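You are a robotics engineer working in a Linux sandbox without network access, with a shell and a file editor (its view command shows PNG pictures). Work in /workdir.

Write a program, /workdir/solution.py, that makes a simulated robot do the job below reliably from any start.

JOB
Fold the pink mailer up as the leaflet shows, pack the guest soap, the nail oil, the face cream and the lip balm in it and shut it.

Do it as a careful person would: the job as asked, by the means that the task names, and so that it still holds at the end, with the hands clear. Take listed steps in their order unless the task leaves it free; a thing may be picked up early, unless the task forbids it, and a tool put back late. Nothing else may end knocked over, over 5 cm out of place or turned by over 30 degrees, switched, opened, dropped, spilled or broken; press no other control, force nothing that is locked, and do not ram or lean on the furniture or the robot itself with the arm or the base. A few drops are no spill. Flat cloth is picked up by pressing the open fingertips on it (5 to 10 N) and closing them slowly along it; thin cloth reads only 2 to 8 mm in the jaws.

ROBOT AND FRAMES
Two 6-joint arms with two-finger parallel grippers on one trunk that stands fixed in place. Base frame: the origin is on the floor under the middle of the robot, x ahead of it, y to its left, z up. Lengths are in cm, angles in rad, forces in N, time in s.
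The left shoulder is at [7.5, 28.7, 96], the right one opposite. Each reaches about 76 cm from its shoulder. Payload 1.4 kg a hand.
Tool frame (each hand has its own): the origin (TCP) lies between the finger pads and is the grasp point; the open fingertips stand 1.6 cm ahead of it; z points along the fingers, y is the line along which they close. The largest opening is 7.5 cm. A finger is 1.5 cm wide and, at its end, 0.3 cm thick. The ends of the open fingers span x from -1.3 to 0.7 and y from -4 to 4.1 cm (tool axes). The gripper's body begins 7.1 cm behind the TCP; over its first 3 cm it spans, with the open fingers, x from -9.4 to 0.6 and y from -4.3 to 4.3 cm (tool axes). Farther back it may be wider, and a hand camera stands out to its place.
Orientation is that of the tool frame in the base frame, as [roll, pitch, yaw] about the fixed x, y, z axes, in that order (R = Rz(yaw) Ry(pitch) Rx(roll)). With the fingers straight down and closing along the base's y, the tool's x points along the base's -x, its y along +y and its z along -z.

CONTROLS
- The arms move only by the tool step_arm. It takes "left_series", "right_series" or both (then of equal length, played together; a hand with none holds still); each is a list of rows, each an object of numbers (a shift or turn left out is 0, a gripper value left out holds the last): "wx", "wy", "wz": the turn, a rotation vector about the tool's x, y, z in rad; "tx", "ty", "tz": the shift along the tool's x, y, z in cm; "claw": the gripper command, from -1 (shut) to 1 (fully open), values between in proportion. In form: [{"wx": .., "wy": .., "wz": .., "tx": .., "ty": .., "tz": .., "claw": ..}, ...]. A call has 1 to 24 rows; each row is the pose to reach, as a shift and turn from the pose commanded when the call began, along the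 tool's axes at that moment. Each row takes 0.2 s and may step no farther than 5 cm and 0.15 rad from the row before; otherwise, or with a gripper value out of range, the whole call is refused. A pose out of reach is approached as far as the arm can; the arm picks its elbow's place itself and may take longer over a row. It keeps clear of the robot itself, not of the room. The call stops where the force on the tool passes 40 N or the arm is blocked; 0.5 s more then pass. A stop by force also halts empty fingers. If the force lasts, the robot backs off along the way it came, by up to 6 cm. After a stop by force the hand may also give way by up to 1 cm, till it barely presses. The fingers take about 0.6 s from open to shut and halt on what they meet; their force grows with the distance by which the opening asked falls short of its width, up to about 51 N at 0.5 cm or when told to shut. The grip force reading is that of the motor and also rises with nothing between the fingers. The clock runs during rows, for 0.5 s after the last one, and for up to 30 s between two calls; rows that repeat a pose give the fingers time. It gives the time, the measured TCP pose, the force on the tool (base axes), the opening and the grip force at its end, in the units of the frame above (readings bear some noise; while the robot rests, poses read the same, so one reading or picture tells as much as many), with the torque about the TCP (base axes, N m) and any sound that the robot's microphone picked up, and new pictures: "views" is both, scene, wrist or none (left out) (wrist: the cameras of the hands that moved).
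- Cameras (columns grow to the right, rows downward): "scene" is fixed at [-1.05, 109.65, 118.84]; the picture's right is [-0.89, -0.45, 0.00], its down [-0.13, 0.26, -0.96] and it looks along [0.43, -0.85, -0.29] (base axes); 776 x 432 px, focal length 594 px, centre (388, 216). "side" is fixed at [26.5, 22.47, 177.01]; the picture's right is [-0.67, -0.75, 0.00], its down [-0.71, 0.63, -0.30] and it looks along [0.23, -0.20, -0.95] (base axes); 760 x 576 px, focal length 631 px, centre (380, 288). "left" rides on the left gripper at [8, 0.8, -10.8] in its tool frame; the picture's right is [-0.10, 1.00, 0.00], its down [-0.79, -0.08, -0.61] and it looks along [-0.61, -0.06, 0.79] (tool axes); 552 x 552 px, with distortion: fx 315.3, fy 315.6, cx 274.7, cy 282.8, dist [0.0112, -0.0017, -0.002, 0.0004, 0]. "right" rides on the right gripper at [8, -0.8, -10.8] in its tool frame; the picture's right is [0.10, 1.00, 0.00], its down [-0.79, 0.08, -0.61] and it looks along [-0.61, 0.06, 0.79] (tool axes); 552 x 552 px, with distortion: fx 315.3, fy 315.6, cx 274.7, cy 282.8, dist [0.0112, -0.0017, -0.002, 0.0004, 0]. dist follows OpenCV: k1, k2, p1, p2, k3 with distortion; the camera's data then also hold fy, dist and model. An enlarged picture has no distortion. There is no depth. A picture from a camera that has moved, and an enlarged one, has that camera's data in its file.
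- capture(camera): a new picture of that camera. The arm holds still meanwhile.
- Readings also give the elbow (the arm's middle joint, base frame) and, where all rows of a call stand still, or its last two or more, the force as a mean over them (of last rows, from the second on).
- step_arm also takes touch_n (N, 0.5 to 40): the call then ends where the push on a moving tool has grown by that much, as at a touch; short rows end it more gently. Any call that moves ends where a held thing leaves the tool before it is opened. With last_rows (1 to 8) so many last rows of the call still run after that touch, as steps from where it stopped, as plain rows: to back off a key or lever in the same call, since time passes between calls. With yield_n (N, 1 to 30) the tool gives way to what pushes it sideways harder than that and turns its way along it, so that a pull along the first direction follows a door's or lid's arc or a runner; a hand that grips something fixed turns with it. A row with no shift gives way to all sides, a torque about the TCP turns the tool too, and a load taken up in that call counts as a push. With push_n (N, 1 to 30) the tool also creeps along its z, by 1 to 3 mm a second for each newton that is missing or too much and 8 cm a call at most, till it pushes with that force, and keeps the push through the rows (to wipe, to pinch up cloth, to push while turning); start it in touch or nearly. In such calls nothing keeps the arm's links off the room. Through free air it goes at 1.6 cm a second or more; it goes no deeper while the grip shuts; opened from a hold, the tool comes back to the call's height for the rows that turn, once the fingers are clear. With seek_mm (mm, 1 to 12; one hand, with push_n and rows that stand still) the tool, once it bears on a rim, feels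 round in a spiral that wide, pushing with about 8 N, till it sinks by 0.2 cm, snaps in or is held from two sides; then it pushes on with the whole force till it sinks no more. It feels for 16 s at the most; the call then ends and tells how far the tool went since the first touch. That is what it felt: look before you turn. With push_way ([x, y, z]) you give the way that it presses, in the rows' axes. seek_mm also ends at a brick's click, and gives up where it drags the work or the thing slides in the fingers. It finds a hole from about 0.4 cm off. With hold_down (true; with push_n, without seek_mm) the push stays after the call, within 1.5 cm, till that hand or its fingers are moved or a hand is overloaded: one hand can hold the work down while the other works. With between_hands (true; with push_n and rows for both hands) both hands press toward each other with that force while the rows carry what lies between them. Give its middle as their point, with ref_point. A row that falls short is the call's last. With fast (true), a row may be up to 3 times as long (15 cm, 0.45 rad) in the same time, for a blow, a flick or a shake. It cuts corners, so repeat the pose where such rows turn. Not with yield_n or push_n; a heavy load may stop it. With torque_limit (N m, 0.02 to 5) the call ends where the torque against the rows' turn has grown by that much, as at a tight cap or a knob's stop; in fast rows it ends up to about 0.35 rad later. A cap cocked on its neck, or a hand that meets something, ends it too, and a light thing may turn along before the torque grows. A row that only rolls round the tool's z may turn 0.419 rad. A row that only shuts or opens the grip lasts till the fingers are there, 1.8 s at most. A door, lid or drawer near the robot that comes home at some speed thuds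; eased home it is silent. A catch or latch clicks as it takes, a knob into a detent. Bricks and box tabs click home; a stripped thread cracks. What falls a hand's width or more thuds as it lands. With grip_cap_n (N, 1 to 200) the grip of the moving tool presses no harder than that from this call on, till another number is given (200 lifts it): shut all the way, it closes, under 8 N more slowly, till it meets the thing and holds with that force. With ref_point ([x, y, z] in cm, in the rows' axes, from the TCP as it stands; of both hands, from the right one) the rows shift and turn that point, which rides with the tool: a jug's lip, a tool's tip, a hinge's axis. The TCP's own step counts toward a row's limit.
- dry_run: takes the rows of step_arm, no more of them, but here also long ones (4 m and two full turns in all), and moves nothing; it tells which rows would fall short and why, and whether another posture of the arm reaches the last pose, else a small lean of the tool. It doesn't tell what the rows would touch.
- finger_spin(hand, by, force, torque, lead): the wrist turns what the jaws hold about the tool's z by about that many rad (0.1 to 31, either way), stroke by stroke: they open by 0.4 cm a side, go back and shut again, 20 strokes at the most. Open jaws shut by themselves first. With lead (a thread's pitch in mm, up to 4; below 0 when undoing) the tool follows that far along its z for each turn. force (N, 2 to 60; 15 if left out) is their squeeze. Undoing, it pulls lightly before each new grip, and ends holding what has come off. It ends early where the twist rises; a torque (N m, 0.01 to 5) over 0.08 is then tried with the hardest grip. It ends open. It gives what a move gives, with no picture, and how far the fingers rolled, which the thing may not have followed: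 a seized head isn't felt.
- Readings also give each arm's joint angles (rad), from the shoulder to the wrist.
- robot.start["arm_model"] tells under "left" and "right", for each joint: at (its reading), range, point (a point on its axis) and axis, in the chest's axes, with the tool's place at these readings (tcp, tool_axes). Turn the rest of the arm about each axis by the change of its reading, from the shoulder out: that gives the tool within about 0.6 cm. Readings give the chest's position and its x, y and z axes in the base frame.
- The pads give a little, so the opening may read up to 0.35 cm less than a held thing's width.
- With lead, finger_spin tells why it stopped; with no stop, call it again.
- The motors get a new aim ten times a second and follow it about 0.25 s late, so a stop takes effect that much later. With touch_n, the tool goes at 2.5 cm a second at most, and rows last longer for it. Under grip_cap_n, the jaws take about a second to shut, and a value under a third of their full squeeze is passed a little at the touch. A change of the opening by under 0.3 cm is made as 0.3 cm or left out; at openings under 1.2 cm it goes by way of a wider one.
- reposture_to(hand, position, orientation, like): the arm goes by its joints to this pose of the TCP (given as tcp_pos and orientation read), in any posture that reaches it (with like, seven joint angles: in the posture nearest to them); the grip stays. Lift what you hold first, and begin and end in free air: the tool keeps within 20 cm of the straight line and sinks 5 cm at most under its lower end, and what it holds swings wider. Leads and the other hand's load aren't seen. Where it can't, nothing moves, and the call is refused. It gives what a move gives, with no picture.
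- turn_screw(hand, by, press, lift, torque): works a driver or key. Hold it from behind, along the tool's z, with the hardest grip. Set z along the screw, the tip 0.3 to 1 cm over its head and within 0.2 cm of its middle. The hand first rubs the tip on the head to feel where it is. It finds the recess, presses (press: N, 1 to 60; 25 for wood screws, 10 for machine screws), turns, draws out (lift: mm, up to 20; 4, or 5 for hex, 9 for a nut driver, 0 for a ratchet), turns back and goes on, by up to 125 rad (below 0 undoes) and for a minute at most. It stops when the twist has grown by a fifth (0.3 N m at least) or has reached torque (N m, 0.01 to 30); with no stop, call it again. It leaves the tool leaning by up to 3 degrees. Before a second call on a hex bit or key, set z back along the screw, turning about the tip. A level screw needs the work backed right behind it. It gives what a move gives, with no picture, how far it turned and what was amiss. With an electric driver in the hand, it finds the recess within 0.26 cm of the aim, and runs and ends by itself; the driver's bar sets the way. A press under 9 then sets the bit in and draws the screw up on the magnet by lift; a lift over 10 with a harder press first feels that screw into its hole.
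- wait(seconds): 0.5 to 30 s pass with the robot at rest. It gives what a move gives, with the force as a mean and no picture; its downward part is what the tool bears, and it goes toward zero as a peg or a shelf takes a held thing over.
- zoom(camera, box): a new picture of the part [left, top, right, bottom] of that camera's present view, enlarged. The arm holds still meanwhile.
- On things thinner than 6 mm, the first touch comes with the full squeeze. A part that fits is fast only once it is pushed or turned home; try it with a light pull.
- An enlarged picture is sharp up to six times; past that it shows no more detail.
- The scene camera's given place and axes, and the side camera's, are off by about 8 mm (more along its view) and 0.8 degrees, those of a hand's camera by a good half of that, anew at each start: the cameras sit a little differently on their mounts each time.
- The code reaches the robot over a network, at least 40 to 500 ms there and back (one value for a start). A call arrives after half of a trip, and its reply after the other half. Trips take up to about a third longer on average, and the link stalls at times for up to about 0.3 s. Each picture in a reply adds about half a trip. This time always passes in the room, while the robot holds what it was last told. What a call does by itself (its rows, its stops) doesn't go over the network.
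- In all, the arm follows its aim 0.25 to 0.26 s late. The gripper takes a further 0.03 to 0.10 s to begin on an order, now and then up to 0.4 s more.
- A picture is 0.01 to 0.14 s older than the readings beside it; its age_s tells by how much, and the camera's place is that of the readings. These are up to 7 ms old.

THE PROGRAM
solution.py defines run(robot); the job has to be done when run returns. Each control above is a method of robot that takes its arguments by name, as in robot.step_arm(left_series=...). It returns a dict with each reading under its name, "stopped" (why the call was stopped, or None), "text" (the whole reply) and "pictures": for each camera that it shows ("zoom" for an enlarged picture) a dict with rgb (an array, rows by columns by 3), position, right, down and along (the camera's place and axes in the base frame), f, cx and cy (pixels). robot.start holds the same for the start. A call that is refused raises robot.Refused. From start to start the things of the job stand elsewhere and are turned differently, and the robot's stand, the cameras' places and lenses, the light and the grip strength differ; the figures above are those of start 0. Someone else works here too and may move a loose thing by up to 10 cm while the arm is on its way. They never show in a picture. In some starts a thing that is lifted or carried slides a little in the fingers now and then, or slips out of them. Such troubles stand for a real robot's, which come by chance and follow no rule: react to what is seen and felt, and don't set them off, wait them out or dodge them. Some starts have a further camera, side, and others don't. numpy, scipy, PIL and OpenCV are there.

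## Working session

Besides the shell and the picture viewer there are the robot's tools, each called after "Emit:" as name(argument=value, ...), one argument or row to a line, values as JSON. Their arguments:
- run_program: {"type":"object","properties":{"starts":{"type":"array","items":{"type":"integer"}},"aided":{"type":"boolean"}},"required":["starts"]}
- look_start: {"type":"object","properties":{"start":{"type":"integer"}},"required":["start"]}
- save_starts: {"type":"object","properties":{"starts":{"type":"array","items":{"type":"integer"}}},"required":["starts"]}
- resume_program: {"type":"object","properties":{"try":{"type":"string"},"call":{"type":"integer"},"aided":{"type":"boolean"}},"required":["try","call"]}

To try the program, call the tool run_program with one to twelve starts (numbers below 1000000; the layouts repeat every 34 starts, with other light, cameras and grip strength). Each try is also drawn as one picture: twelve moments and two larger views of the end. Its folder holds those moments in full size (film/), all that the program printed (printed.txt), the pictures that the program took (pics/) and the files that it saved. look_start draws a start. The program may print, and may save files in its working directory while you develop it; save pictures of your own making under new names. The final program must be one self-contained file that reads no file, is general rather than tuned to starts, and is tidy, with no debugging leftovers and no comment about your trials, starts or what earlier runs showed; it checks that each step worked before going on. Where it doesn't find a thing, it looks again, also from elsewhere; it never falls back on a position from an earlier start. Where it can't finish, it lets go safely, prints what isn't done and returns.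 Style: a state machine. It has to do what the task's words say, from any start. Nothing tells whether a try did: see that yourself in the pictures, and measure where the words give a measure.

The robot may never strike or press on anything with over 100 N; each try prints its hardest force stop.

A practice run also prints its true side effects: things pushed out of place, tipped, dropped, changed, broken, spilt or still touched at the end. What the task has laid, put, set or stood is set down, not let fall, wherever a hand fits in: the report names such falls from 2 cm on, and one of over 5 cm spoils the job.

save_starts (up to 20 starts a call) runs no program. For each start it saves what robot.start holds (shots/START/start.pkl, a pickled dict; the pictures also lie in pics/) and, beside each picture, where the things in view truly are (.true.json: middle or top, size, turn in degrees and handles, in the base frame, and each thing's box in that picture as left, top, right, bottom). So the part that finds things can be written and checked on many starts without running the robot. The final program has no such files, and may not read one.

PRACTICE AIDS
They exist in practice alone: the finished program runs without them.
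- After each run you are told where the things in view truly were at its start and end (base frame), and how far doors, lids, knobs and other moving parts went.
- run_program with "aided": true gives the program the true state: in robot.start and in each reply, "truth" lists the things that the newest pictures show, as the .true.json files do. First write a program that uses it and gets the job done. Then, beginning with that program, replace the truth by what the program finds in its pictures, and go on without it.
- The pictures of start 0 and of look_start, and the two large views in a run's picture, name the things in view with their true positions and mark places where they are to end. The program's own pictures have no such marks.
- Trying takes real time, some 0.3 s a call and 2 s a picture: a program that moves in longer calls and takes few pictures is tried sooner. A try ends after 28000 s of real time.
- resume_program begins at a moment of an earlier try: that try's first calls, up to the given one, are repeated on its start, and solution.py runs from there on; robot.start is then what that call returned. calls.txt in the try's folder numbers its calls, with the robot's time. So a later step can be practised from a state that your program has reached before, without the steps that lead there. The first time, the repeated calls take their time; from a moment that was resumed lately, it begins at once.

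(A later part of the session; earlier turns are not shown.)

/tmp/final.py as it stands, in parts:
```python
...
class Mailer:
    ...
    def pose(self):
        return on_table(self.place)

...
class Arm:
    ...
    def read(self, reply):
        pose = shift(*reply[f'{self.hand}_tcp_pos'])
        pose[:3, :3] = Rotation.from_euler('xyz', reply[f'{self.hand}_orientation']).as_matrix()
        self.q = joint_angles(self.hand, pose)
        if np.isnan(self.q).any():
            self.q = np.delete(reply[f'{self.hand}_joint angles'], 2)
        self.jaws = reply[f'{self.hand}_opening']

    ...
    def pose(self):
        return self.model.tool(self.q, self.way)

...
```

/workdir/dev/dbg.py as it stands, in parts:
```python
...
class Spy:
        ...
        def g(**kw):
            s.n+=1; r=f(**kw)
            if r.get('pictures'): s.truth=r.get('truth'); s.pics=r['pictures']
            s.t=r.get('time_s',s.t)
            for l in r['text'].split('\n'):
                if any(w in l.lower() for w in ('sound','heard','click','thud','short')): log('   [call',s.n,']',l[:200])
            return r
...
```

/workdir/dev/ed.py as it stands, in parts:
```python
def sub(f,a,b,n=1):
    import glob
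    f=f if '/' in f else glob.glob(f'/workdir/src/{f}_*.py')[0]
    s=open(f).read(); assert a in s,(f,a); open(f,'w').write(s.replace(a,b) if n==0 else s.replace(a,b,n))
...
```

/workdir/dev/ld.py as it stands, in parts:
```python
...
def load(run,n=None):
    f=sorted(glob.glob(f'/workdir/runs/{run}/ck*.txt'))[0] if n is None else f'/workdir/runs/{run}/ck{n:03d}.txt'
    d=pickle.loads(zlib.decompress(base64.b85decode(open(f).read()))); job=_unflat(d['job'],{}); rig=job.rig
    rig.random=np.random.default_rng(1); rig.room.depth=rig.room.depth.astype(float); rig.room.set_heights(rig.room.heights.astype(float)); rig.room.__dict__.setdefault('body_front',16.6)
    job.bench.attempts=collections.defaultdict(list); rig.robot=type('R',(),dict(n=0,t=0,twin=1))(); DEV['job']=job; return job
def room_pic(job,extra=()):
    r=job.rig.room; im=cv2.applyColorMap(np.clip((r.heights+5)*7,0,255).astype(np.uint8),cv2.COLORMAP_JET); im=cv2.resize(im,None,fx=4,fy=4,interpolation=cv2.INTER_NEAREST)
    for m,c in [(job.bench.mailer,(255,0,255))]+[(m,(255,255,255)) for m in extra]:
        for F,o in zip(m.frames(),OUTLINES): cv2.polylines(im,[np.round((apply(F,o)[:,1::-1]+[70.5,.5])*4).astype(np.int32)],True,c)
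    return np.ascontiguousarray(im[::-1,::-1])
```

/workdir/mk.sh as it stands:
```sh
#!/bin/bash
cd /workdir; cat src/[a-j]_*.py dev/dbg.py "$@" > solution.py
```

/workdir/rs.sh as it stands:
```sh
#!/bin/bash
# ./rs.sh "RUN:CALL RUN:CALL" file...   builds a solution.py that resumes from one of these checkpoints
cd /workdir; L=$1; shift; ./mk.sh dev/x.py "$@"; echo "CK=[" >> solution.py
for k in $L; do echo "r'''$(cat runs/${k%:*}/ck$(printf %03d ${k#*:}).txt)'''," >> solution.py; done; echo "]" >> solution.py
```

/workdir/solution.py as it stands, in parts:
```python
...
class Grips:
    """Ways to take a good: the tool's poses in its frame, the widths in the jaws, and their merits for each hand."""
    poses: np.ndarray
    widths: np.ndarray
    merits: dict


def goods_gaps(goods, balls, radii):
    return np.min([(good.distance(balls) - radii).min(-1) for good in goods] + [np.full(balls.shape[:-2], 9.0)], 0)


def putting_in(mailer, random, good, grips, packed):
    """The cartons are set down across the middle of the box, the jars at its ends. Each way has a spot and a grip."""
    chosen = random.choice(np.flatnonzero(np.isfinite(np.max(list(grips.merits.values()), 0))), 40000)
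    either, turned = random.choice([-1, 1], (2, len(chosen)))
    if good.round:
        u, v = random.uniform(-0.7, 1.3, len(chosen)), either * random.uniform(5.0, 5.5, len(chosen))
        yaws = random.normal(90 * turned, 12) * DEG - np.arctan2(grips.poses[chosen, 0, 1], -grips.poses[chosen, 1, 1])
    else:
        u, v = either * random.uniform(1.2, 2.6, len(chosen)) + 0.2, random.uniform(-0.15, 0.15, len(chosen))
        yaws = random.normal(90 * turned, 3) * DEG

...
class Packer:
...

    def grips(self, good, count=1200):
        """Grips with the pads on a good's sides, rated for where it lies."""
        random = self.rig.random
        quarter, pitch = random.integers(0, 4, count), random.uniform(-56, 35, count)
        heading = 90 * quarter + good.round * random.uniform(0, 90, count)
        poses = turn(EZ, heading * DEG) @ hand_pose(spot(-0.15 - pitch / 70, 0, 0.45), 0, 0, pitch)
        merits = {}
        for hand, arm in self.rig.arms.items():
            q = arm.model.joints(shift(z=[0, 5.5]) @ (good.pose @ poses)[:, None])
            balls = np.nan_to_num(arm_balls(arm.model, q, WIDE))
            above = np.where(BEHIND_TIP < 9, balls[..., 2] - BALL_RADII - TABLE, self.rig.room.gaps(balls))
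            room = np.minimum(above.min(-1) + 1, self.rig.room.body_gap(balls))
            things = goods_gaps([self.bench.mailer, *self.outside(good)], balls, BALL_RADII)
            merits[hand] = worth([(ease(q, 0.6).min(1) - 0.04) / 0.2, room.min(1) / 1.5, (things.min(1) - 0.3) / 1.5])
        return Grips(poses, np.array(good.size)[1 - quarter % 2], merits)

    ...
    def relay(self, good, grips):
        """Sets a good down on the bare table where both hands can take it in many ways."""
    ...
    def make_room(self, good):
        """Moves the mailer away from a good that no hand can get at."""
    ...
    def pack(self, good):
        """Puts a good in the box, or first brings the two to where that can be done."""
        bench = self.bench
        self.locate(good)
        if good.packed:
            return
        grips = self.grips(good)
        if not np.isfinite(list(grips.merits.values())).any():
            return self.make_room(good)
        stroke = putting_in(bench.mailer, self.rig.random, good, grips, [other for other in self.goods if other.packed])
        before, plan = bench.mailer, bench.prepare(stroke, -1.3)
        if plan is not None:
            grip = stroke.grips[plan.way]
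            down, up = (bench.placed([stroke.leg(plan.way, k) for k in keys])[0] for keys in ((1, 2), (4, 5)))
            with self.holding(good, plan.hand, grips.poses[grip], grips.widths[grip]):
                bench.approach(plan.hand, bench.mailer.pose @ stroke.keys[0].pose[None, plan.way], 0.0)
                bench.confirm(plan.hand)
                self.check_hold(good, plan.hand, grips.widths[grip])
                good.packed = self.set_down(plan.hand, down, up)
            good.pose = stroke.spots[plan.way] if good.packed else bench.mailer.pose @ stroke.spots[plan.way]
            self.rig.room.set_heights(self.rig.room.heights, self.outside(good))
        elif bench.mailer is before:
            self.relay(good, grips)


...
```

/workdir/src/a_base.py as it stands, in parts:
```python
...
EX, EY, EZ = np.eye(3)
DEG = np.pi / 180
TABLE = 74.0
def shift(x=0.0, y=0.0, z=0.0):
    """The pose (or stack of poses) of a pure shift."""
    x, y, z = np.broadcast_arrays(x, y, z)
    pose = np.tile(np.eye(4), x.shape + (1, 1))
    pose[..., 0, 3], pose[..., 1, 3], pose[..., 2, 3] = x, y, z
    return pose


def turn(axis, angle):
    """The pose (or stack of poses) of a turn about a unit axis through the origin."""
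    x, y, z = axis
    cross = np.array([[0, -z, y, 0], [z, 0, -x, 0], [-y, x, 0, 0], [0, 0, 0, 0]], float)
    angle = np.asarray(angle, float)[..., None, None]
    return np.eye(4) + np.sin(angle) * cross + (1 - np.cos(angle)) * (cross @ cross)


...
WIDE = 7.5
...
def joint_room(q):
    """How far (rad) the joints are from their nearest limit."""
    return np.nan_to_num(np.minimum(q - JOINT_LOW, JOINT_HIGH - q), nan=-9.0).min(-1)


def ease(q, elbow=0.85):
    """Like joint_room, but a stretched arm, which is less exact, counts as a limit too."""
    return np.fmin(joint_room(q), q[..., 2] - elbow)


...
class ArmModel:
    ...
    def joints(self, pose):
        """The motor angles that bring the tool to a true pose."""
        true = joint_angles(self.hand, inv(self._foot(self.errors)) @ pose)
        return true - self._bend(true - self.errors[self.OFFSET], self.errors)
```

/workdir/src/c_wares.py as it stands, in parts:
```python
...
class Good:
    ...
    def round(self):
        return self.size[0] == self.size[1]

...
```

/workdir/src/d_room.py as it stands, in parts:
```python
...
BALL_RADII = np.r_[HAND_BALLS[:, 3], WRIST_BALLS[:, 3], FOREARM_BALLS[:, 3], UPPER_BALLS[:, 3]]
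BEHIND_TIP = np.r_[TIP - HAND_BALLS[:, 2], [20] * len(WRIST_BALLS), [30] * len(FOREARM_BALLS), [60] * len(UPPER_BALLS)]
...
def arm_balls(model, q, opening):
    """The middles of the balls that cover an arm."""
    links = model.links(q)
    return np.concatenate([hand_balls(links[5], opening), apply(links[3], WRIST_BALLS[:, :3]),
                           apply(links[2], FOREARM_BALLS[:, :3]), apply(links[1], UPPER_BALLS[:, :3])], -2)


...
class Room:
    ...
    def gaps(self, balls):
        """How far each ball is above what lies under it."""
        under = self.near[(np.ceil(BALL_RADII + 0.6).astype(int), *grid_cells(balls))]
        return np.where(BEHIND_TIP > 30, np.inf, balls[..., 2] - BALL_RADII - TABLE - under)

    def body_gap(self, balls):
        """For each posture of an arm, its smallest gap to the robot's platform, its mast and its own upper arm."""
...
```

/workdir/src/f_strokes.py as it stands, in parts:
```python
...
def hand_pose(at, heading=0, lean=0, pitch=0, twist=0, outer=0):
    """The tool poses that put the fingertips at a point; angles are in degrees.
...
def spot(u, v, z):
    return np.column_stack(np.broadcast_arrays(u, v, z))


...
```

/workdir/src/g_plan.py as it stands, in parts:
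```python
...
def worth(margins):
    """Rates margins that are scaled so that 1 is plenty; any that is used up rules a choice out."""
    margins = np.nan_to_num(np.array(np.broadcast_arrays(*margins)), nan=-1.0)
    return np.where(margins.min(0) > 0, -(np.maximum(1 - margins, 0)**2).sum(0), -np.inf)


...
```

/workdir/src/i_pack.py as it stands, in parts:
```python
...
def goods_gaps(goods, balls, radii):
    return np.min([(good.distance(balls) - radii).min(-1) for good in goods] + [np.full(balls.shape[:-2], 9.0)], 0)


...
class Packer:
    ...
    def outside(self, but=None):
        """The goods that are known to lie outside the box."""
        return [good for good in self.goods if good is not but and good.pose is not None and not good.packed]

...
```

```bash
cd /workdir && cat src/j_job.py src/c_wares.py
```

```text
# ---------------------------------------------------------------- the job

PATIENCE = 25  # how often a state may be entered
SURVEYED = np.array([(45, 15, TABLE), (55, -15, TABLE), (66, 18, TABLE), (48, 52, TABLE), (30, 22, TABLE)])


class Survey:
    """Finds the flat blank, calibrates both arms on it and maps the table."""

    def __init__(self, rig):
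        self.rig = rig
        self.calibration = Calibration({hand: arm.model for hand, arm in rig.arms.items()})
        self.views = [rig.view('right')]

    def take_view(self, hand):
        view = self.rig.view(hand)
        self.calibration.add(view)
        view.keep_masks_only()
        self.views.append(view)

    def circle_blank(self, hand, wanted):
        """Views the blank from postures that differ as much as they can."""
        arm = self.rig.arms[hand]
        middle = apply(on_table(self.calibration.places[-1]), 5 * EX[None])[0]
        postures, used = self.rig.viewpoints(hand, middle, 27, wanted=200), [arm.aim]
        while self.calibration.count(hand) < wanted:
            if len(used) > 3 * wanted:
                raise Trouble(f'the {hand} camera does not show the blank well')
            used.append(postures[cdist(postures, used, w=[1, 1, 1, 1, 1, 0.36]).min(1).argmax()])
            self.rig.travel(hand, used[-1], WIDE, margin=3)
            self.take_view(hand)

    def carry_out(self):
        """Returns the mailer."""
        rig = self.rig
        rig.travel('right', PARKED['right'])
        self.take_view('left')
        for target in SURVEYED:
            with contextlib.suppress(Trouble):
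                rig.face('left', target, 48)
                self.take_view('left')
        if not self.calibration.views:
            raise Trouble('the flat mailer is not to be seen')
        self.circle_blank('left', self.calibration.count('left') + 7)
        rig.travel('left', PARKED['left'])
        self.circle_blank('right', 8)
        rig.face('right', np.array([45, -22, TABLE]), 48)
        self.take_view('right')
        for view in self.views:
            view.pose = rig.arms[view.hand].model.camera(view.q, view.way)
        mailer = Mailer(self.calibration.places[-1])
        rig.room.survey(self.views, mailer)
        return mailer


class Job:
    """The state machine. A state returns the next one if its work is seen to be done, and else does a piece of it."""

    def __init__(self, robot):
        self.rig = Rig(robot)
        self.bench = self.packer = None
        self.folds, self.mends, self.pinches = (collections.Counter() for _ in range(3))
        self.latched, self.last_stroke = set(), {}

    @property
    def mailer(self):
        return self.bench.mailer

    def folded(self, name, angle, design, *details):
        """Tells whether a crease rests at an angle, and else folds it once more; each fold makes a little less do."""
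        if self.mailer[name] >= angle - 3 * min(self.folds[name], 4):
            return True
        self.bench.perform(design, *details)
        self.folds[name] += 1
        return False

    def on_base(self):
        """Tells whether the mailer lies on its base, and else puts it there."""
        return self.mailer.lying == 'base' or self.bench.perform(setting_down)

    def mend(self, loose):
        """Tells whether a panel is in the way of rolling these sides, and puts it right, twice at the most."""
        for side in loose:
            outer, wing, flat = f'{side} outer', f'{side} wing', 16 if side == loose[-1] else 9
            for name, amiss, stroke in ((outer, self.mailer[outer] < 16, (tilting, side, 60)),
                                        (wing, self.mailer[wing] > flat, (flattening_wing, side))):
                if amiss and self.mends[name] < 2:
                    self.mends[name] += 1
                    self.bench.perform(*stroke)
                    return True
        return False

    def work_side(self, design, side):
        stroke, self.last_stroke[side] = (design, self.mailer.rolled(side)), None
        self.bench.perform(design, side)
        self.last_stroke[side] = stroke

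    def pressed(self, side):
        return self.last_stroke.get(side) == (pressing_ridge, self.mailer.rolled(side))

    def seated(self, side):
        """Tells whether a rolled side is home, and else presses it, or pinches it if its tabs have not clicked."""
        if not self.pressed(side):
            return self.work_side(pressing_ridge, side)
        if side in self.latched or self.pinches[side] == 2:
            return True
        self.pinches[side] += 1
        return self.work_side(rolling_side, side)

    def survey(self):
        self.bench = Bench(self.rig, Survey(self.rig).carry_out())
        self.packer = Packer(self.bench)
        return self.break_creases

    def break_creases(self):
        if all(self.mailer[wall] > BROKEN for wall in WALLS):
            return self.raise_front
        if BROKEN < self.mailer['front'] < 55:
            return self.bench.perform(raising_front, 130, 5)
        return self.bench.perform(turning_page)

    def raise_front(self):
        return self.on_base() and self.folded('front', 78, raising_front, 143, 20) and self.raise_back

    def raise_back(self):
        return self.on_base() and self.folded('back', 74, raising_back, 143, 20) and self.fold_ears

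    def fold_ears(self):
        return all(self.folded(name, 79, folding_ear, name, 143, 10)
                   for name in NAMES if 'ear' in name) and self.bend_sides

    def bend_sides(self):
        return all(self.folded(f'{side} outer', 20, tilting, side, 60) for side in SIDE) and self.roll_sides

    def roll_sides(self):
        """Both sides are rolled in one go; one that springs open is pressed and then rolled again."""
        mailer = self.mailer
        rolled = set(filter(mailer.rolled, SIDE))
        loose = sorted(set(SIDE) - rolled, key=lambda side: (mailer.curled(side), mailer[f'{side} wing'], side))
        self.latched = rolled if self.rig.clicks >= 2 * len(rolled) else self.latched & rolled
        for side in loose:
            self.pinches[side] = 0
        if not all(map(self.seated, sorted(rolled, key=lambda side: (side in self.latched, side)))) or self.mend(loose):
            return None
        if len(loose) == 2:
            self.last_stroke.clear()
            return self.bench.perform(rolling_sides, loose[1])
        if loose:
            sprung = mailer.curled(loose[0]) and not self.pressed(loose[0])
            return self.work_side(pressing_ridge if sprung else rolling_side, loose[0])
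        self.bench.fixed = LATCHED
        self.bench.mailer = self.bench.seen = mailer.changed(LATCHED)
        return self.pack_goods

    def pack_goods(self):
        left = [good for good in self.packer.goods if not good.packed]
        return self.packer.pack(left[0]) if left else self.fold_tuck

    def fold_tuck(self):
        return self.folded('tuck', 46, folding_tuck, 100, 8) and self.fold_wings

    def fold_wings(self):
        return all(self.folded(f'{side} wing', 89, folding_wing, side, 155, 8) for side in SIDE) and self.shut_lid

    def shut_lid(self):
        if self.mailer['lid'] < 72:
            self.folds['lid'] = 0
            return self.bench.perform(shutting)
        return self.folded('lid', 85 if self.folds['lid'] else np.inf, pressing_lid) and self.clear_hands

    def clear_hands(self):
        for hand in SIDE:
            self.bench.park(hand)
        return self.finished

    def finished(self):
        print('The mailer is folded, packed and shut.')

    def give_up(self, state, trouble):
        if self.bench is not None:
            with contextlib.suppress(Trouble):
                self.bench.back_off()
                self.clear_hands()
        undone = ['the mailer is not folded up'] * (self.bench is None or not self.bench.fixed)
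        undone += [f'the {good.name} is not packed'
                   for good in (self.packer.goods if self.packer else list_goods()) if not good.packed]
        undone += ['the hands are not parked' if state == self.clear_hands else 'the mailer is not shut']
        print(f'Stopped at {state.__name__} ({trouble}): {"; ".join(undone)}.')

    def run(self):
        state, visits, trouble = self.survey, 0, None
        while state != self.finished:
            if visits == PATIENCE:
                return self.give_up(state, trouble or 'it does not come right')
            try:
                if trouble and self.bench is not None:
                    self.bench.back_off()
                    self.bench.look()
                following, trouble = state(), None
            except (Trouble, self.rig.robot.Refused, ValueError, IndexError) as error:
                following, trouble = None, error
            state, visits = (following, 0) if following else (state, visits + 1)
        return self.finished()


def run(robot):
    Job(robot).run()


# ---------------------------------------------------------------- the goods

BOARD = 0.6
GLARE = 190  # the brightness from which on a glossy top loses its tint


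@dataclasses.dataclass(eq=False)
class Good:
    """A thing to pack, and the tints of its top. The pose is that of its foot; once packed, in the mailer's frame."""
    name: str
    size: tuple
    red: tuple
    blue: tuple
    pose: np.ndarray = None
    packed: bool = False

    @property
    def round(self):
        return self.size[0] == self.size[1]

    def rim(self, margin=0.0):
        """Points around the top, so far outside it."""
        angles = np.arange(7.5, 360, 15) * DEG
        ring = np.c_[np.cos(angles), np.sin(angles)]
        ring = ring if self.round else ring / np.abs(ring).max(1, keepdims=True)
        return np.c_[ring * (np.array(self.size[:2]) / 2 + margin), np.full(len(ring), self.size[2])]

    def beside(self, points):
        """How far points are from the good when seen from above."""
        level = np.abs(apply(inv(self.pose), points)[..., :2])
        if self.round:
            return np.linalg.norm(level, axis=-1) - self.size[0] / 2
        return (level - np.array(self.size[:2]) / 2).max(-1)

    def distance(self, points):
        return np.maximum(self.beside(points), points[..., 2] - self.pose[2, 3] - self.size[2])

    def tinted(self, colours):
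        red, blue = (np.log((colours[..., k] + 2) / (colours[..., 1] + 2)) for k in (0, 2))
        return (red > self.red[0]) & (red < self.red[1]) & (blue > self.blue[0]) & (blue < self.blue[1])

    def match(self, view, poses):
        """For each pose, how well the view shows the good's tint and the edge of its top or foot there, from 0 to 1."""
        def colours(margin, level):
            return sample(view.smooth, view.project(apply(poses, self.rim(margin) * [1, 1, level]))[0])

        def edges(level):
            inner, outer = colours(-0.22, level), colours(0.22, level)
            step = np.minimum(np.abs(np.log((inner + 5) / (outer + 5))).max(-1) / 0.25, 1)
            finger = (outer.max(-1) < 70) & (outer[..., 0] < 1.25 * outer[..., 1] + 1)
            return (0.2 + 0.8 * step * ~finger) * (self.tinted(inner) | (inner.min(-1) > GLARE))

        near = apply(inv(poses), view.pose[None, :3, 3])[:, 0, :2] @ self.rim()[:, :2].T > 0
        tint = self.tinted(colours(-0.5, 1)).mean(-1) + (near * self.tinted(colours(0, 0.5))).mean(-1)
        return np.minimum(tint / 0.6, 1) * np.maximum(edges(1), 0.8 * near * edges(0)).mean(-1)

    def find(self, view, near, radius, foot, random):
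        """The good's best pose within a radius, and its match; `foot` gives the height of the ground."""
        pixels = np.argwhere((self.tinted(view.smooth) & ~view.hidden)[::3, ::3])[:, ::-1] * 3
        points = view.on_level(pixels, TABLE + BOARD + self.size[2])
        points = np.r_[points[np.linalg.norm((points - near)[:, :2], axis=1) < radius], [near]]
        places = np.resize(points[:, :2], (np.clip(len(points), 4000, 30000), 2))
        places = np.c_[places, random.uniform(0, np.pi, len(places))]
        for spread in (0.5, 0.3, 0.15, 0):
            matches = in_batches(functools.partial(self.match, view), shift(z=foot(places)) @ on_table(places))
            best = places[np.argsort(-matches)[:1 if spread > 0.2 else 20]].mean(0)
            places = best + random.normal(0, [spread, spread, spread / 3], (600, 3))
        return shift(z=foot(places)[0]) @ on_table(best), matches.max()


def list_goods():
    return [Good('guest soap', (5.4, 3.4, 2.0), (-0.7, -0.075), (-0.5, 0.02)),
            Good('nail oil', (5.6, 2.4, 2.4), (-0.7, 0.0), (0.09, 0.8)),
            Good('face cream', (3.6, 3.6, 2.6), (-0.09, 0.28), (-0.16, 0.13)),
            Good('lip balm', (3.4, 3.4, 1.7), (0.0, 0.6), (-4.0, -0.53))]
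```

```bash
cd /workdir && cat > /tmp/g.py <<'E'
exec(open('/workdir/dev/ld.py').read())
job=load('080_start28',472); P=job.packer; rig=job.rig
for good in P.goods:
    print(good.name, None if good.pose is None else (good.pose[:3,3].round(1), round(np.arctan2(good.pose[1,0],good.pose[0,0])/DEG)))
    if good.pose is None: continue
    count=4000; random=rig.random
    quarter, pitch = random.integers(0, 4, count), random.uniform(-56, 35, count)
    heading = 90 * quarter + good.round * random.uniform(0, 90, count)
    poses = turn(EZ, heading * DEG) @ hand_pose(spot(-0.15 - pitch / 70, 0, 0.45), 0, 0, pitch)
    arm=rig.arms['right']
    q = arm.model.joints(shift(z=[0, 5.5]) @ (good.pose @ poses)[:, None])
    balls = np.nan_to_num(arm_balls(arm.model, q, WIDE))
    above = np.where(BEHIND_TIP < 9, balls[..., 2] - BALL_RADII - TABLE, rig.room.gaps(balls))
    room = np.minimum(above.min(-1) + 1, rig.room.body_gap(balls))
    things = goods_gaps([job.bench.mailer, *P.outside(good)], balls, BALL_RADII)
    e=(ease(q, 0.6).min(1) - 0.04)
    for k in range(4):
        m=(quarter==k)&(e>0)
        print(' q',k,m.sum(), *( (pitch[m].min().round(),pitch[m].max().round(),'ease',e[m].max().round(2),'room',room.min(1)[m].max().round(1),'things',things.min(1)[m].max().round(1)) if m.any() else ()))
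cv2.imwrite('pics/room.png',room_pic(job))
E
timeout 300 python /tmp/g.py; grep -n "def hand_pose" -A12 src/f_strokes.py; grep -n "def worth" -A8 src/*.py; ls runs/080_start28/*.png runs/080*.png 2>/dev/null; ls runs/080_start28/film
```

```text
guest soap (array([ 67. , -10.3,  74.6]), 71)
 q 0 0
 q 1 0
 q 2 0
 q 3 97 -56.0 -49.0 ease 0.31 room -0.5 things 1.9
nail oil (array([ 54.9, -15. ,  74.6]), 71)
 q 0 505 -56.0 -11.0 ease 0.73 room 2.1 things 2.9
 q 1 0
 q 2 0
 q 3 495 -56.0 -11.0 ease 0.89 room 2.1 things 2.1
face cream (array([ 64.4, -18.4,  74.6]), 5)
 q 0 177 -56.0 -29.0 ease 0.95 room 2.1 things 2.5
 q 1 1 34.0 34.0 ease 0.01 room 1.2 things -1.4
 q 2 0
 q 3 112 -56.0 -30.0 ease 0.94 room 2.1 things 1.7
lip balm (array([57.7, -6.9, 74.6]), 49)
 q 0 135 -56.0 -25.0 ease 0.93 room 2.1 things 2.2
 q 1 20 20.0 35.0 ease 0.13 room 2.1 things -0.9
 q 2 17 -53.0 35.0 ease 0.14 room 2.1 things 0.2
 q 3 342 -56.0 -23.0 ease 1.03 room 2.1 things 1.9
5:def hand_pose(at, heading=0, lean=0, pitch=0, twist=0, outer=0):
6-    """The tool poses that put the fingertips at a point; angles are in degrees.
7-
8-    The heading (from v) tells which way is outward. The hand leans that way, pitches in the plane of its
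9-    fingers and twists about its own axis. The point lies `outer` cm outward of the middle between the tips.
10-    """
11-    corner = 0.6 * np.abs(np.sin(pitch * DEG))
12-    return (shift(*np.transpose(at)) @ turn(EZ, heading * DEG) @ turn(EX, -lean * DEG) @ shift(0, -outer, corner)
13-            @ turn(EY, pitch * DEG) @ shift(z=TIP) @ turn(EZ, twist * DEG) @ DOWN)
14-
15-
16-def spot(u, v, z):
17-    return np.column_stack(np.broadcast_arrays(u, v, z))
src/g_plan.py:15:def worth(margins):
src/g_plan.py-16-    """Rates margins that are scaled so that 1 is plenty; any that is used up rules a choice out."""
src/g_plan.py-17-    margins = np.nan_to_num(np.array(np.broadcast_arrays(*margins)), nan=-1.0)
src/g_plan.py-18-    return np.where(margins.min(0) > 0, -(np.maximum(1 - margins, 0)**2).sum(0), -np.inf)
src/g_plan.py-19-
src/g_plan.py-20-
src/g_plan.py-21-@dataclasses.dataclass
src/g_plan.py-22-class Plan:
src/g_plan.py-23-    """A hand and a way for a stroke, and the stroke and way with which the other hand holds the card."""
runs/080_start28/film.png
00_110s.png
01_204s.png
02_263s.png
03_370s.png
04_477s.png
05_614s.png
06_723s.png
07_900s.png
08_1114s.png
09_1372s.png
10_1608s.png
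11_1970s.png
```

View /workdir/runs/080_start28/film.png

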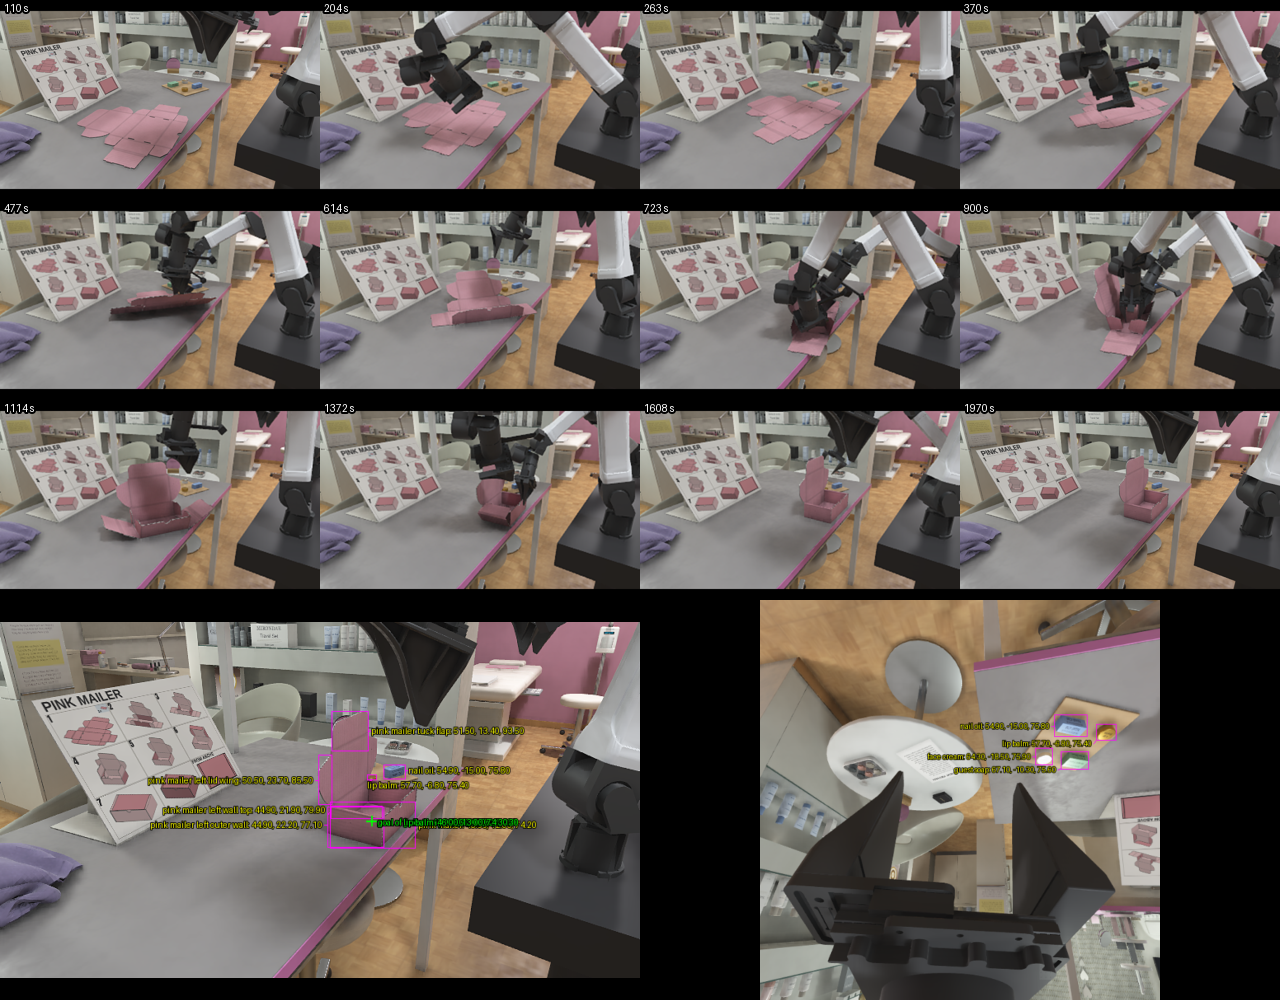

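View /workdir/pics/room.png

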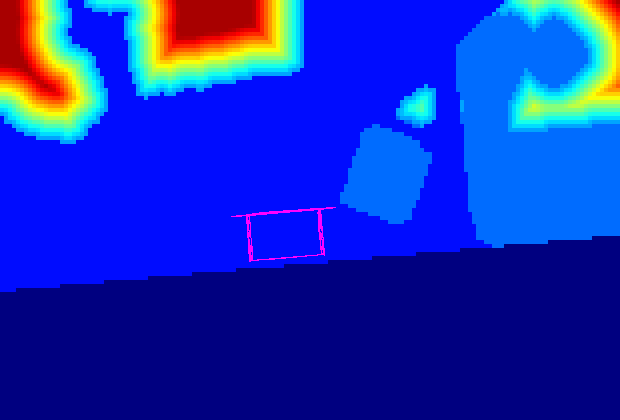

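```bash
cd /workdir && cat > /tmp/g.py <<'E'
exec(open('/workdir/dev/ld.py').read())
job=load('080_start28',472); P=job.packer; rig=job.rig
good=P.goods[0]; arm=rig.arms['right']
print(arm.model.errors[:6]/DEG)
for lean in (0,-10,10):
 for quarter in range(4):
  for pitch in np.arange(-70,61,5.):
    poses = turn(EZ, 90*quarter * DEG) @ hand_pose(spot(-0.15 - pitch / 70, 0, 0.45), 0, lean, np.array([pitch]))
    q = arm.model.joints(shift(z=[0, 5.5]) @ (good.pose @ poses)[:, None])
    if not np.isfinite(q).all(): continue
    balls = np.nan_to_num(arm_balls(arm.model, q, WIDE))
    above = np.where(BEHIND_TIP < 9, balls[..., 2] - BALL_RADII - TABLE, rig.room.gaps(balls))
    k=above[0,0].argmin()
    print(lean,quarter,pitch,'room',joint_room(q)[0].round(2),'elbow',q[0,:,2].round(2),'ball',k,balls[0,0,k].round(1),BALL_RADII[k],above[0,0,k].round(1),'things',goods_gaps(P.outside(good), balls, BALL_RADII)[0,0].round(1))
E
timeout 300 python /tmp/g.py
```

```text
[-0.05  0.45  0.02 -1.63 -0.79 -0.47]
0 0 -70.0 room [0.36 0.36] elbow [0.78 0.82] ball 51 [ 62.3 -24.1  72. ] 1.7 -7.2 things 0.9
0 0 -65.0 room [0.23 0.24] elbow [0.65 0.66] ball 51 [ 62.2 -24.4  73.3] 1.7 -5.9 things 0.8
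0 0 -60.0 room [ 0.01 -0.04] elbow [0.43 0.38] ball 51 [ 62.1 -24.6  74.7] 1.7 -4.5 things 1.8
0 1 30.0 room [-0.36 -0.36] elbow [0.65 0.59] ball 46 [57.5 -3.9 80. ] 1.5 1.0 things -1.0
0 1 35.0 room [-0.38 -0.38] elbow [0.83 0.81] ball 46 [57.2 -3.8 79. ] 1.5 0.0 things -1.0
0 1 40.0 room [-0.39 -0.4 ] elbow [0.96 0.96] ball 46 [57.  -3.7 78. ] 1.5 -1.0 things -1.0
0 1 45.0 room [-0.42 -0.42] elbow [1.05 1.07] ball 46 [56.9 -3.7 77. ] 1.5 -2.0 things -1.0
0 1 50.0 room [-0.46 -0.46] elbow [1.12 1.16] ball 46 [56.9 -3.7 75.9] 1.5 -3.1 things -1.4
0 1 55.0 room [-0.5 -0.5] elbow [1.17 1.22] ball 46 [57.  -3.7 74.8] 1.5 -4.2 things -1.5
0 1 60.0 room [-0.55 -0.55] elbow [1.2  1.27] ball 46 [57.1 -3.8 73.8] 1.5 -5.2 things -1.7
0 2 55.0 room [-0.17 -0.17] elbow [0.49 0.61] ball 48 [ 66.  -22.2  74.8] 1.5 -4.2 things -1.1
0 2 60.0 room [-0.22 -0.22] elbow [0.58 0.71] ball 48 [ 66.  -22.   73.8] 1.5 -5.2 things -2.0
0 3 -70.0 room [0.61 0.61] elbow [1.21 1.25] ball 51 [53.2 -5.5 72. ] 1.7 -7.2 things 0.4
0 3 -65.0 room [0.65 0.65] elbow [1.15 1.17] ball 51 [52.9 -5.4 73.3] 1.7 -5.9 things 0.8
0 3 -60.0 room [0.64 0.64] elbow [1.06 1.06] ball 51 [52.7 -5.3 74.7] 1.7 -4.5 things 0.7
0 3 -55.0 room [0.52 0.5 ] elbow [0.94 0.92] ball 51 [52.6 -5.3 76. ] 1.7 -3.2 things 1.2
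0 3 -50.0 room [0.35 0.3 ] elbow [0.77 0.72] ball 51 [52.6 -5.3 77.4] 1.7 -1.8 things 1.9
-10 1 40.0 room [-0.43 -0.43] elbow [0.66 0.66] ball 46 [57.1 -3.3 77.5] 1.5 -1.5 things -0.8
-10 1 45.0 room [-0.47 -0.47] elbow [0.84 0.86] ball 46 [57.  -3.4 76.4] 1.5 -2.6 things -0.9
-10 1 50.0 room [-0.52 -0.52] elbow [0.96 1.  ] ball 46 [56.9 -3.6 75.4] 1.5 -3.6 things -1.4
-10 1 55.0 room [-0.58 -0.58] elbow [1.05 1.11] ball 46 [56.9 -3.8 74.3] 1.5 -4.7 things -1.5
-10 1 60.0 room [-0.65 -0.66] elbow [1.11 1.19] ball 46 [57.  -4.  73.3] 1.5 -5.7 things -1.6
-10 2 30.0 room [-0.05 -0.05] elbow [0.53 0.45] ball 2 [63.4 -8.9 74.6] 0.15 0.4 things 1.2
-10 2 35.0 room [-0.05 -0.05] elbow [0.65 0.63] ball 46 [ 60.  -19.9  78.5] 1.5 -0.5 things 0.3
-10 2 40.0 room [-0.06 -0.06] elbow [0.73 0.74] ball 46 [ 60.1 -20.2  77.5] 1.5 -1.5 things -0.2
-10 2 45.0 room [-0.07 -0.07] elbow [0.78 0.81] ball 46 [ 60.2 -20.3  76.4] 1.5 -2.6 things -0.1
-10 2 50.0 room [-0.09 -0.09] elbow [0.81 0.86] ball 46 [ 60.4 -20.4  75.4] 1.5 -3.6 things -0.3
-10 2 55.0 room [-0.12 -0.12] elbow [0.83 0.9 ] ball 46 [ 60.6 -20.4  74.3] 1.5 -4.7 things -1.1
-10 2 60.0 room [-0.17 -0.17] elbow [0.83 0.92] ball 46 [ 60.8 -20.2  73.3] 1.5 -5.7 things -2.0
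-10 3 -70.0 room [0.68 0.68] elbow [1.32 1.36] ball 51 [53.4 -5.  72. ] 1.7 -7.2 things 0.4
-10 3 -65.0 room [0.74 0.74] elbow [1.28 1.31] ball 51 [53.  -5.1 73.4] 1.7 -5.8 things 0.8
-10 3 -60.0 room [0.8 0.8] elbow [1.22 1.23] ball 51 [52.7 -5.3 74.7] 1.7 -4.5 things 0.8
-10 3 -55.0 room [0.72 0.71] elbow [1.14 1.13] ball 51 [52.6 -5.5 76. ] 1.7 -3.2 things 1.2
-10 3 -50.0 room [0.62 0.59] elbow [1.04 1.01] ball 51 [52.5 -5.7 77.4] 1.7 -1.8 things 1.3
-10 3 -45.0 room [0.48 0.43] elbow [0.9  0.85] ball 51 [52.6 -6.  78.7] 1.7 -0.5 things 1.1
-10 3 -40.0 room [0.29 0.2 ] elbow [0.71 0.62] ball 0 [ 65.7 -13.9  74.6] 0.15 0.4 things 1.0
10 0 -70.0 room [0.42 0.42] elbow [1.02 1.05] ball 51 [ 62.8 -24.3  72. ] 1.7 -7.2 things 0.7
10 0 -65.0 room [0.49 0.49] elbow [0.97 0.99] ball 51 [ 62.4 -24.5  73.4] 1.7 -5.8 things 0.9
10 0 -60.0 room [0.49 0.49] elbow [0.91 0.91] ball 51 [ 62.2 -24.6  74.7] 1.7 -4.5 things 1.4
10 0 -55.0 room [0.41 0.38] elbow [0.83 0.8 ] ball 51 [ 61.9 -24.6  76. ] 1.7 -3.2 things 1.3
10 0 -50.0 room [0.3  0.24] elbow [0.72 0.66] ball 51 [ 61.7 -24.5  77.4] 1.7 -1.8 things 1.2
10 0 -45.0 room [ 0.12 -0.02] elbow [0.54 0.4 ] ball 51 [ 61.5 -24.3  78.7] 1.7 -0.5 things 1.6
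10 1 20.0 room [-0.35 -0.35] elbow [0.64 0.54] ball 3 [ 65.7 -13.9  74.6] 0.15 0.4 things -0.3
10 1 25.0 room [-0.34 -0.34] elbow [0.84 0.79] ball 3 [ 65.8 -13.9  74.6] 0.15 0.4 things -1.1
10 1 30.0 room [-0.34 -0.34] elbow [0.98 0.95] ball 3 [ 65.9 -14.   74.6] 0.15 0.4 things -1.3
10 1 35.0 room [-0.34 -0.34] elbow [1.08 1.07] ball 48 [55.1 -9.9 78.5] 1.5 -0.5 things -1.1
10 1 40.0 room [-0.35 -0.35] elbow [1.15 1.16] ball 48 [54.9 -9.7 77.5] 1.5 -1.5 things -1.0
10 1 45.0 room [-0.36 -0.36] elbow [1.21 1.23] ball 48 [54.9 -9.5 76.4] 1.5 -2.6 things -0.9
10 1 50.0 room [-0.38 -0.38] elbow [1.25 1.29] ball 48 [55.  -9.3 75.4] 1.5 -3.6 things -1.4
10 1 55.0 room [-0.41 -0.41] elbow [1.27 1.33] ball 48 [55.1 -9.1 74.3] 1.5 -4.7 things -1.5
10 1 60.0 room [-0.45 -0.45] elbow [1.27 1.35] ball 48 [55.3 -9.  73.3] 1.5 -5.7 things -1.7
10 3 -70.0 room [0.53 0.53] elbow [1.08 1.12] ball 51 [53. -6. 72.] 1.7 -7.2 things 0.4
10 3 -65.0 room [0.56 0.56] elbow [0.98 1.  ] ball 51 [52.8 -5.7 73.4] 1.7 -5.8 things 0.8
10 3 -60.0 room [0.42 0.41] elbow [0.84 0.83] ball 51 [52.7 -5.4 74.7] 1.7 -4.5 things 0.8
10 3 -55.0 room [0.2  0.16] elbow [0.62 0.58] ball 51 [52.7 -5.1 76. ] 1.7 -3.2 things 1.2
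```

```bash
cd /workdir && cat > /tmp/g.py <<'E'
exec(open('/workdir/dev/ld.py').read())
job=load('080_start28',472); P=job.packer; rig=job.rig
good=P.goods[0]; arm=rig.arms['right']; P0=good.pose.copy(); random=rig.random; count=1500
def best(skew,slack,lift=5.5):
    quarter, pitch = random.integers(0, 4, count), random.uniform(-56, -20, count)
    heading = 90 * quarter + random.uniform(-skew, skew, count)
    poses = turn(EZ, heading * DEG) @ hand_pose(spot(-0.15 - pitch / 70, 0, 0.45), 0, 0, pitch)
    q = arm.model.joints(shift(z=[0, lift]) @ (good.pose @ poses)[:, None])
    balls = np.nan_to_num(arm_balls(arm.model, q, WIDE))
    above = np.where(BEHIND_TIP < 9, balls[..., 2] - BALL_RADII - TABLE, np.where(BEHIND_TIP>30,99,balls[..., 2] - BALL_RADII - TABLE-3.5+slack))
    room = np.minimum(above.min(-1) + 1, rig.room.body_gap(balls))
    return worth([(ease(q, 0.6).min(1) - 0.04) / 0.2, room.min(1) / 1.5]).max()
for d in (0,2,4,6):
  for skew,slack in ((0,0),(0,1),(15,0),(15,1),(25,0),(25,1)):
    row=[]
    for yaw in range(0,90,15):
        good.pose=shift(*(P0[:3,3]+d*np.array([.95,.31,0])))@turn(EZ,(18+yaw)*DEG); row.append(best(skew,slack))
    print(d,skew,slack,np.round(row,2))
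E
timeout 400 python /tmp/g.py; python - <<'E'
import json,glob,numpy as np
for s in range(34):
    fs=glob.glob(f'/workdir/shots/{s}/pics/*.true.json'); g={}
    for f in fs:
        d=json.load(open(f)); d=d if isinstance(d,list) else d.get('things',d)
        for t in d:
            if isinstance(t,dict) and t.get('name') in('guest soap','nail oil','face cream','lip balm'):
                p=t.get('middle') or t.get('top'); g[t['name']]=round(float(np.hypot(p[0]-6,p[1]+30)))
    if fs: print(s,list(g.values()),end=' | ')
E
```

```text
0 0 0 [-0.08 -0.22 -1.18  -inf -1.18 -0.22]
0 0 1 [-0.   -0.   -0.29  -inf -0.29 -0.  ]
0 15 0 [-0.08 -0.08 -0.26 -1.33 -0.28 -0.08]
0 15 1 [-0.   -0.   -0.03 -0.34 -0.   -0.  ]
0 25 0 [-0.09 -0.11 -0.15 -0.38 -0.15 -0.08]
0 25 1 [-0.   -0.   -0.   -0.02 -0.   -0.  ]
2 0 0 [-1.1  -1.64  -inf  -inf  -inf -1.65]
2 0 1 [-0.23 -0.49  -inf  -inf  -inf -0.49]
2 15 0 [-1.13 -1.19  -inf  -inf  -inf -1.11]
2 15 1 [-0.24 -0.28 -0.67  -inf -0.52 -0.27]
2 25 0 [-1.15 -1.19 -1.33  -inf -1.16 -1.11]
2 25 1 [-0.25 -0.24 -0.27 -0.86 -0.28 -0.24]
4 0 0 [-inf -inf -inf -inf -inf -inf]
4 0 1 [-1.79  -inf  -inf  -inf  -inf  -inf]
4 15 0 [-inf -inf -inf -inf -inf -inf]
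4 15 1 [-inf -inf -inf -inf -inf -inf]
4 25 0 [-inf -inf -inf -inf -inf -inf]
4 25 1 [-1.88 -1.79  -inf  -inf  -inf -1.8 ]
6 0 0 [-inf -inf -inf -inf -inf -inf]
6 0 1 [-inf -inf -inf -inf -inf -inf]
6 15 0 [-inf -inf -inf -inf -inf -inf]
6 15 1 [-inf -inf -inf -inf -inf -inf]
6 25 0 [-inf -inf -inf -inf -inf -inf]
6 25 1 [-inf -inf -inf -inf -inf -inf]Traceback (most recent call last):
  File "<stdin>", line 8, in <module>
TypeError: 'NoneType' object is not subscriptable
```

```bash
cd /workdir && ls shots | tr '\n' ' '; f=$(ls shots/0/pics/*.true.json | head -1); python - <<'E'
import json,glob,numpy as np
d=json.load(open(glob.glob('/workdir/shots/0/pics/*scene.true.json')[0])); d=d if isinstance(d,list) else d.get('things',d)
print([t for t in d if t.get('name')=='guest soap'])
for s in range(34):
    fs=glob.glob(f'/workdir/shots/{s}/pics/*.true.json'); g={}
    for f in fs:
        d=json.load(open(f)); d=d if isinstance(d,list) else d.get('things',d)
        for t in d:
            if isinstance(t,dict) and t.get('name') in('guest soap','nail oil','face cream','lip balm'):
                p=[v for k,v in t.items() if isinstance(v,list) and len(v)==3 and 70<v[2]<85][0]; g[t['name']]=round(float(np.hypot(p[0]-6,p[1]+30)))
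    if fs: print(s,min(g.values()),max(g.values()),end=' | ')
E
```

```text
0 1 10 11 12 13 14 15 16 17 18 19 2 20 21 22 28 3 4 5 6 7 8 9 [{'name': 'guest soap', 'centre': [48.0, -21.3, 75.6], 'size': [5.4, 3.4, 2.0], 'yaw': 52.0, 'tilt': 0, 'foot_top_z': [74.6, 76.6], 'box': [441, 213, 467, 227]}]
0 43 56 | 1 27 40 | 2 37 49 | 3 51 64 | 4 37 48 | 5 30 43 | 6 39 51 | 7 36 49 | 8 43 56 | 9 45 57 | 10 40 51 | 11 30 43 | 12 26 39 | 13 34 47 | 14 27 40 | 15 31 43 | 16 20 31 | 17 39 49 | 18 28 41 | 19 36 48 | 20 46 58 | 21 42 53 | 22 37 49 | 28 51 64 | 
```

```bash
cd /workdir && cat dev/ed.py && python - <<'E'
exec(open('/workdir/dev/ed.py').read())
sub('i','''    def grips(self, good, count=1200):
        """Grips with the pads on a good's sides, rated for where it lies."""
        random = self.rig.random
        quarter, pitch = random.integers(0, 4, count), random.uniform(-56, 35, count)
        heading = 90 * quarter + good.round * random.uniform(0, 90, count)
''','''    def grips(self, good, makeshift=False, count=1200):
        """Grips with the pads on a good's sides, rated for where it lies; makeshift ones may be askew and tight."""
        random = self.rig.random
        quarter, pitch = random.integers(0, 4, count), random.uniform(-56, 35, count)
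        skew = random.uniform(-16, 16, count) * (makeshift and not good.round)
        heading = 90 * quarter + skew + good.round * random.uniform(0, 90, count)
''')
sub('i','''            above = np.where(BEHIND_TIP < 9, balls[..., 2] - BALL_RADII - TABLE, self.rig.room.gaps(balls))
''','''            above = np.where(BEHIND_TIP < 9, np.inf, self.rig.room.gaps(balls) + 1.0 * makeshift)
            above = np.minimum(above, balls[..., 2] - BALL_RADII - TABLE)
''')
sub('i','''np.array(good.size)[1 - quarter % 2], merits)''','''np.array(good.size)[1 - quarter % 2] + np.abs(skew) / 50, merits)''')
sub('i','''        if not np.isfinite(list(grips.merits.values())).any():
            return self.make_room(good)
''','''        if not grips.possible.any():
            grips = self.grips(good, makeshift=True, count=3000)
            return self.relay(good, grips) if grips.possible.any() else self.make_room(good)
''')
sub('i','''    merits: dict

''','''    merits: dict

    @property
    def possible(self):
        return np.isfinite(list(self.merits.values())).any(0)

''')
sub('i','''np.flatnonzero(np.isfinite(np.max(list(grips.merits.values()), 0)))''','''np.flatnonzero(grips.possible)''')
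E
cat src/[a-j]_*.py > solution.py; python dev/lint.py; ./rs.sh 080_start28:463
```

```text
def sub(f,a,b,n=1):
    import glob
    f=f if '/' in f else glob.glob(f'/workdir/src/{f}_*.py')[0]
    s=open(f).read(); assert a in s,(f,a); open(f,'w').write(s.replace(a,b) if n==0 else s.replace(a,b,n))
def block(f,head,new):
    """replace the def/class that starts with head"""
    import glob,re
    f=f if '/' in f else glob.glob(f'/workdir/src/{f}_*.py')[0]
    L=open(f).read().split('\n'); i=[k for k,l in enumerate(L) if l.lstrip().startswith(head)]; assert len(i)==1,(f,head,i); i=i[0]
    ind=len(L[i])-len(L[i].lstrip()); j=i+1
    while j<len(L) and (not L[j].strip() or len(L[j])-len(L[j].lstrip())>ind): j+=1
    while not L[j-1].strip(): j-=1
    if not new:
        while j<len(L) and not L[j].strip(): j+=1
    open(f,'w').write('\n'.join(L[:i]+(new.strip('\n').split('\n') if new else [])+L[j:]))
used once: ['__getitem__', '__name__']
long []
```

Emit:
resume_program(
  try="080_start28",
  call=463,
  aided=true,
)

```text
start 28: the program ran to its end; ended at 2341 s after 298 calls; force stops 0; side effects: none; picture: runs/081_start28/film.png
truly, at the start (base frame, cm): pink mailer middle [49.4, 33.6, 74.1], turned -77.0 degrees; guest soap middle [67.1, -10.3, 75.6], turned -109.0 degrees; pink mailer inside top [49.7, 33.7, 74.3], turned -77.0 degrees; nail oil middle [54.9, -15.0, 75.8], turned -109.0 degrees; face cream middle [64.3, -18.5, 75.9], turned -109.0 degrees; lip balm middle [57.7, -6.8, 75.4], turned -109.0 degrees; pink mailer right front ear middle [43.8, 20.5, 74.1], turned to -0.0 degrees (shut 90.0, open 0.0); pink mailer front wall middle [41.0, 31.7, 74.1], turned to 0.0 degrees (shut 90.0, open 0.0); pink mailer right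 outer wall middle [52.1, 21.7, 74.1], turned to -0.0 degrees (shut 90.0, open 0.0); pink mailer right wall top middle [52.9, 18.5, 74.1], turned to 0.0 degrees (shut 90.0, open 0.0); pink mailer right inner wall middle [53.6, 15.5, 74.1], turned to 0.0 degrees (shut 90.0, open 0.0); pink mailer left front ear middle [38.6, 42.9, 74.1], turned to -0.0 degrees (shut 90.0, open 0.0); pink mailer right back ear middle [60.2, 24.4, 74.1], turned to 0.0 degrees (shut 90.0, open 0.0); pink mailer back wall middle [57.7, 35.6, 74.1], turned to -0.0 degrees (shut 90.0, open 0.0); pink mailer left outer wall middle [46.6, 45.6, 74.1], turned to -0.0 degrees (shut 90.0, open 0.0); pink mailer left wall top middle [45.8, 48.7, 74.1], turned to 0.0 degrees (shut 90.0, open 0.0)
truly, at the end (base frame, cm): pink mailer middle [52.1, 10.5, 74.1], turned -27.0 degrees; guest soap middle [53.0, 12.7, 75.3], turned -28.0 degrees; pink mailer inside top [52.3, 10.8, 74.3], turned -27.0 degrees; nail oil middle [51.7, 9.8, 75.5], turned -26.0 degrees; face cream middle [47.8, 13.7, 75.6], turned 58.0 degrees; lip balm middle [57.5, 9.2, 75.1], turned 17.0 degrees
truly, parts that move: pink mailer right front ear turns from 90 (shut) to 0 (open) degrees: -0 at the start, -1.3 to 147.4 on the way, 89.5 at the end; pink mailer front wall turns from 90 (shut) to 0 (open) degrees: 0 at the start, -0.6 to 135.3 on the way, 89.4 at the end; pink mailer right outer wall turns from 90 (shut) to 0 (open) degrees: -0 at the start, -0 to 90.4 on the way, 89.5 at the end; pink mailer right wall top turns from 90 (shut) to 0 (open) degrees: 0 at the start, -0.1 to 99.3 on the way, 93.7 at the end; pink mailer right inner wall turns from 90 (shut) to 0 (open) degrees: 0 at the start, 0 to 111.2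 on the way, 85.5 at the end; pink mailer left front ear turns from 90 (shut) to 0 (open) degrees: -0 at the start, -1.2 to 146.4 on the way, 89.5 at the end; pink mailer right back ear turns from 90 (shut) to 0 (open) degrees: 0 at the start, -2.2 to 142.5 on the way, 89.5 at the end; pink mailer back wall turns from 90 (shut) to 0 (open) degrees: -0 at the start, -0 to 91.3 on the way, 91 at the end
The mailer is folded, packed and shut.
```

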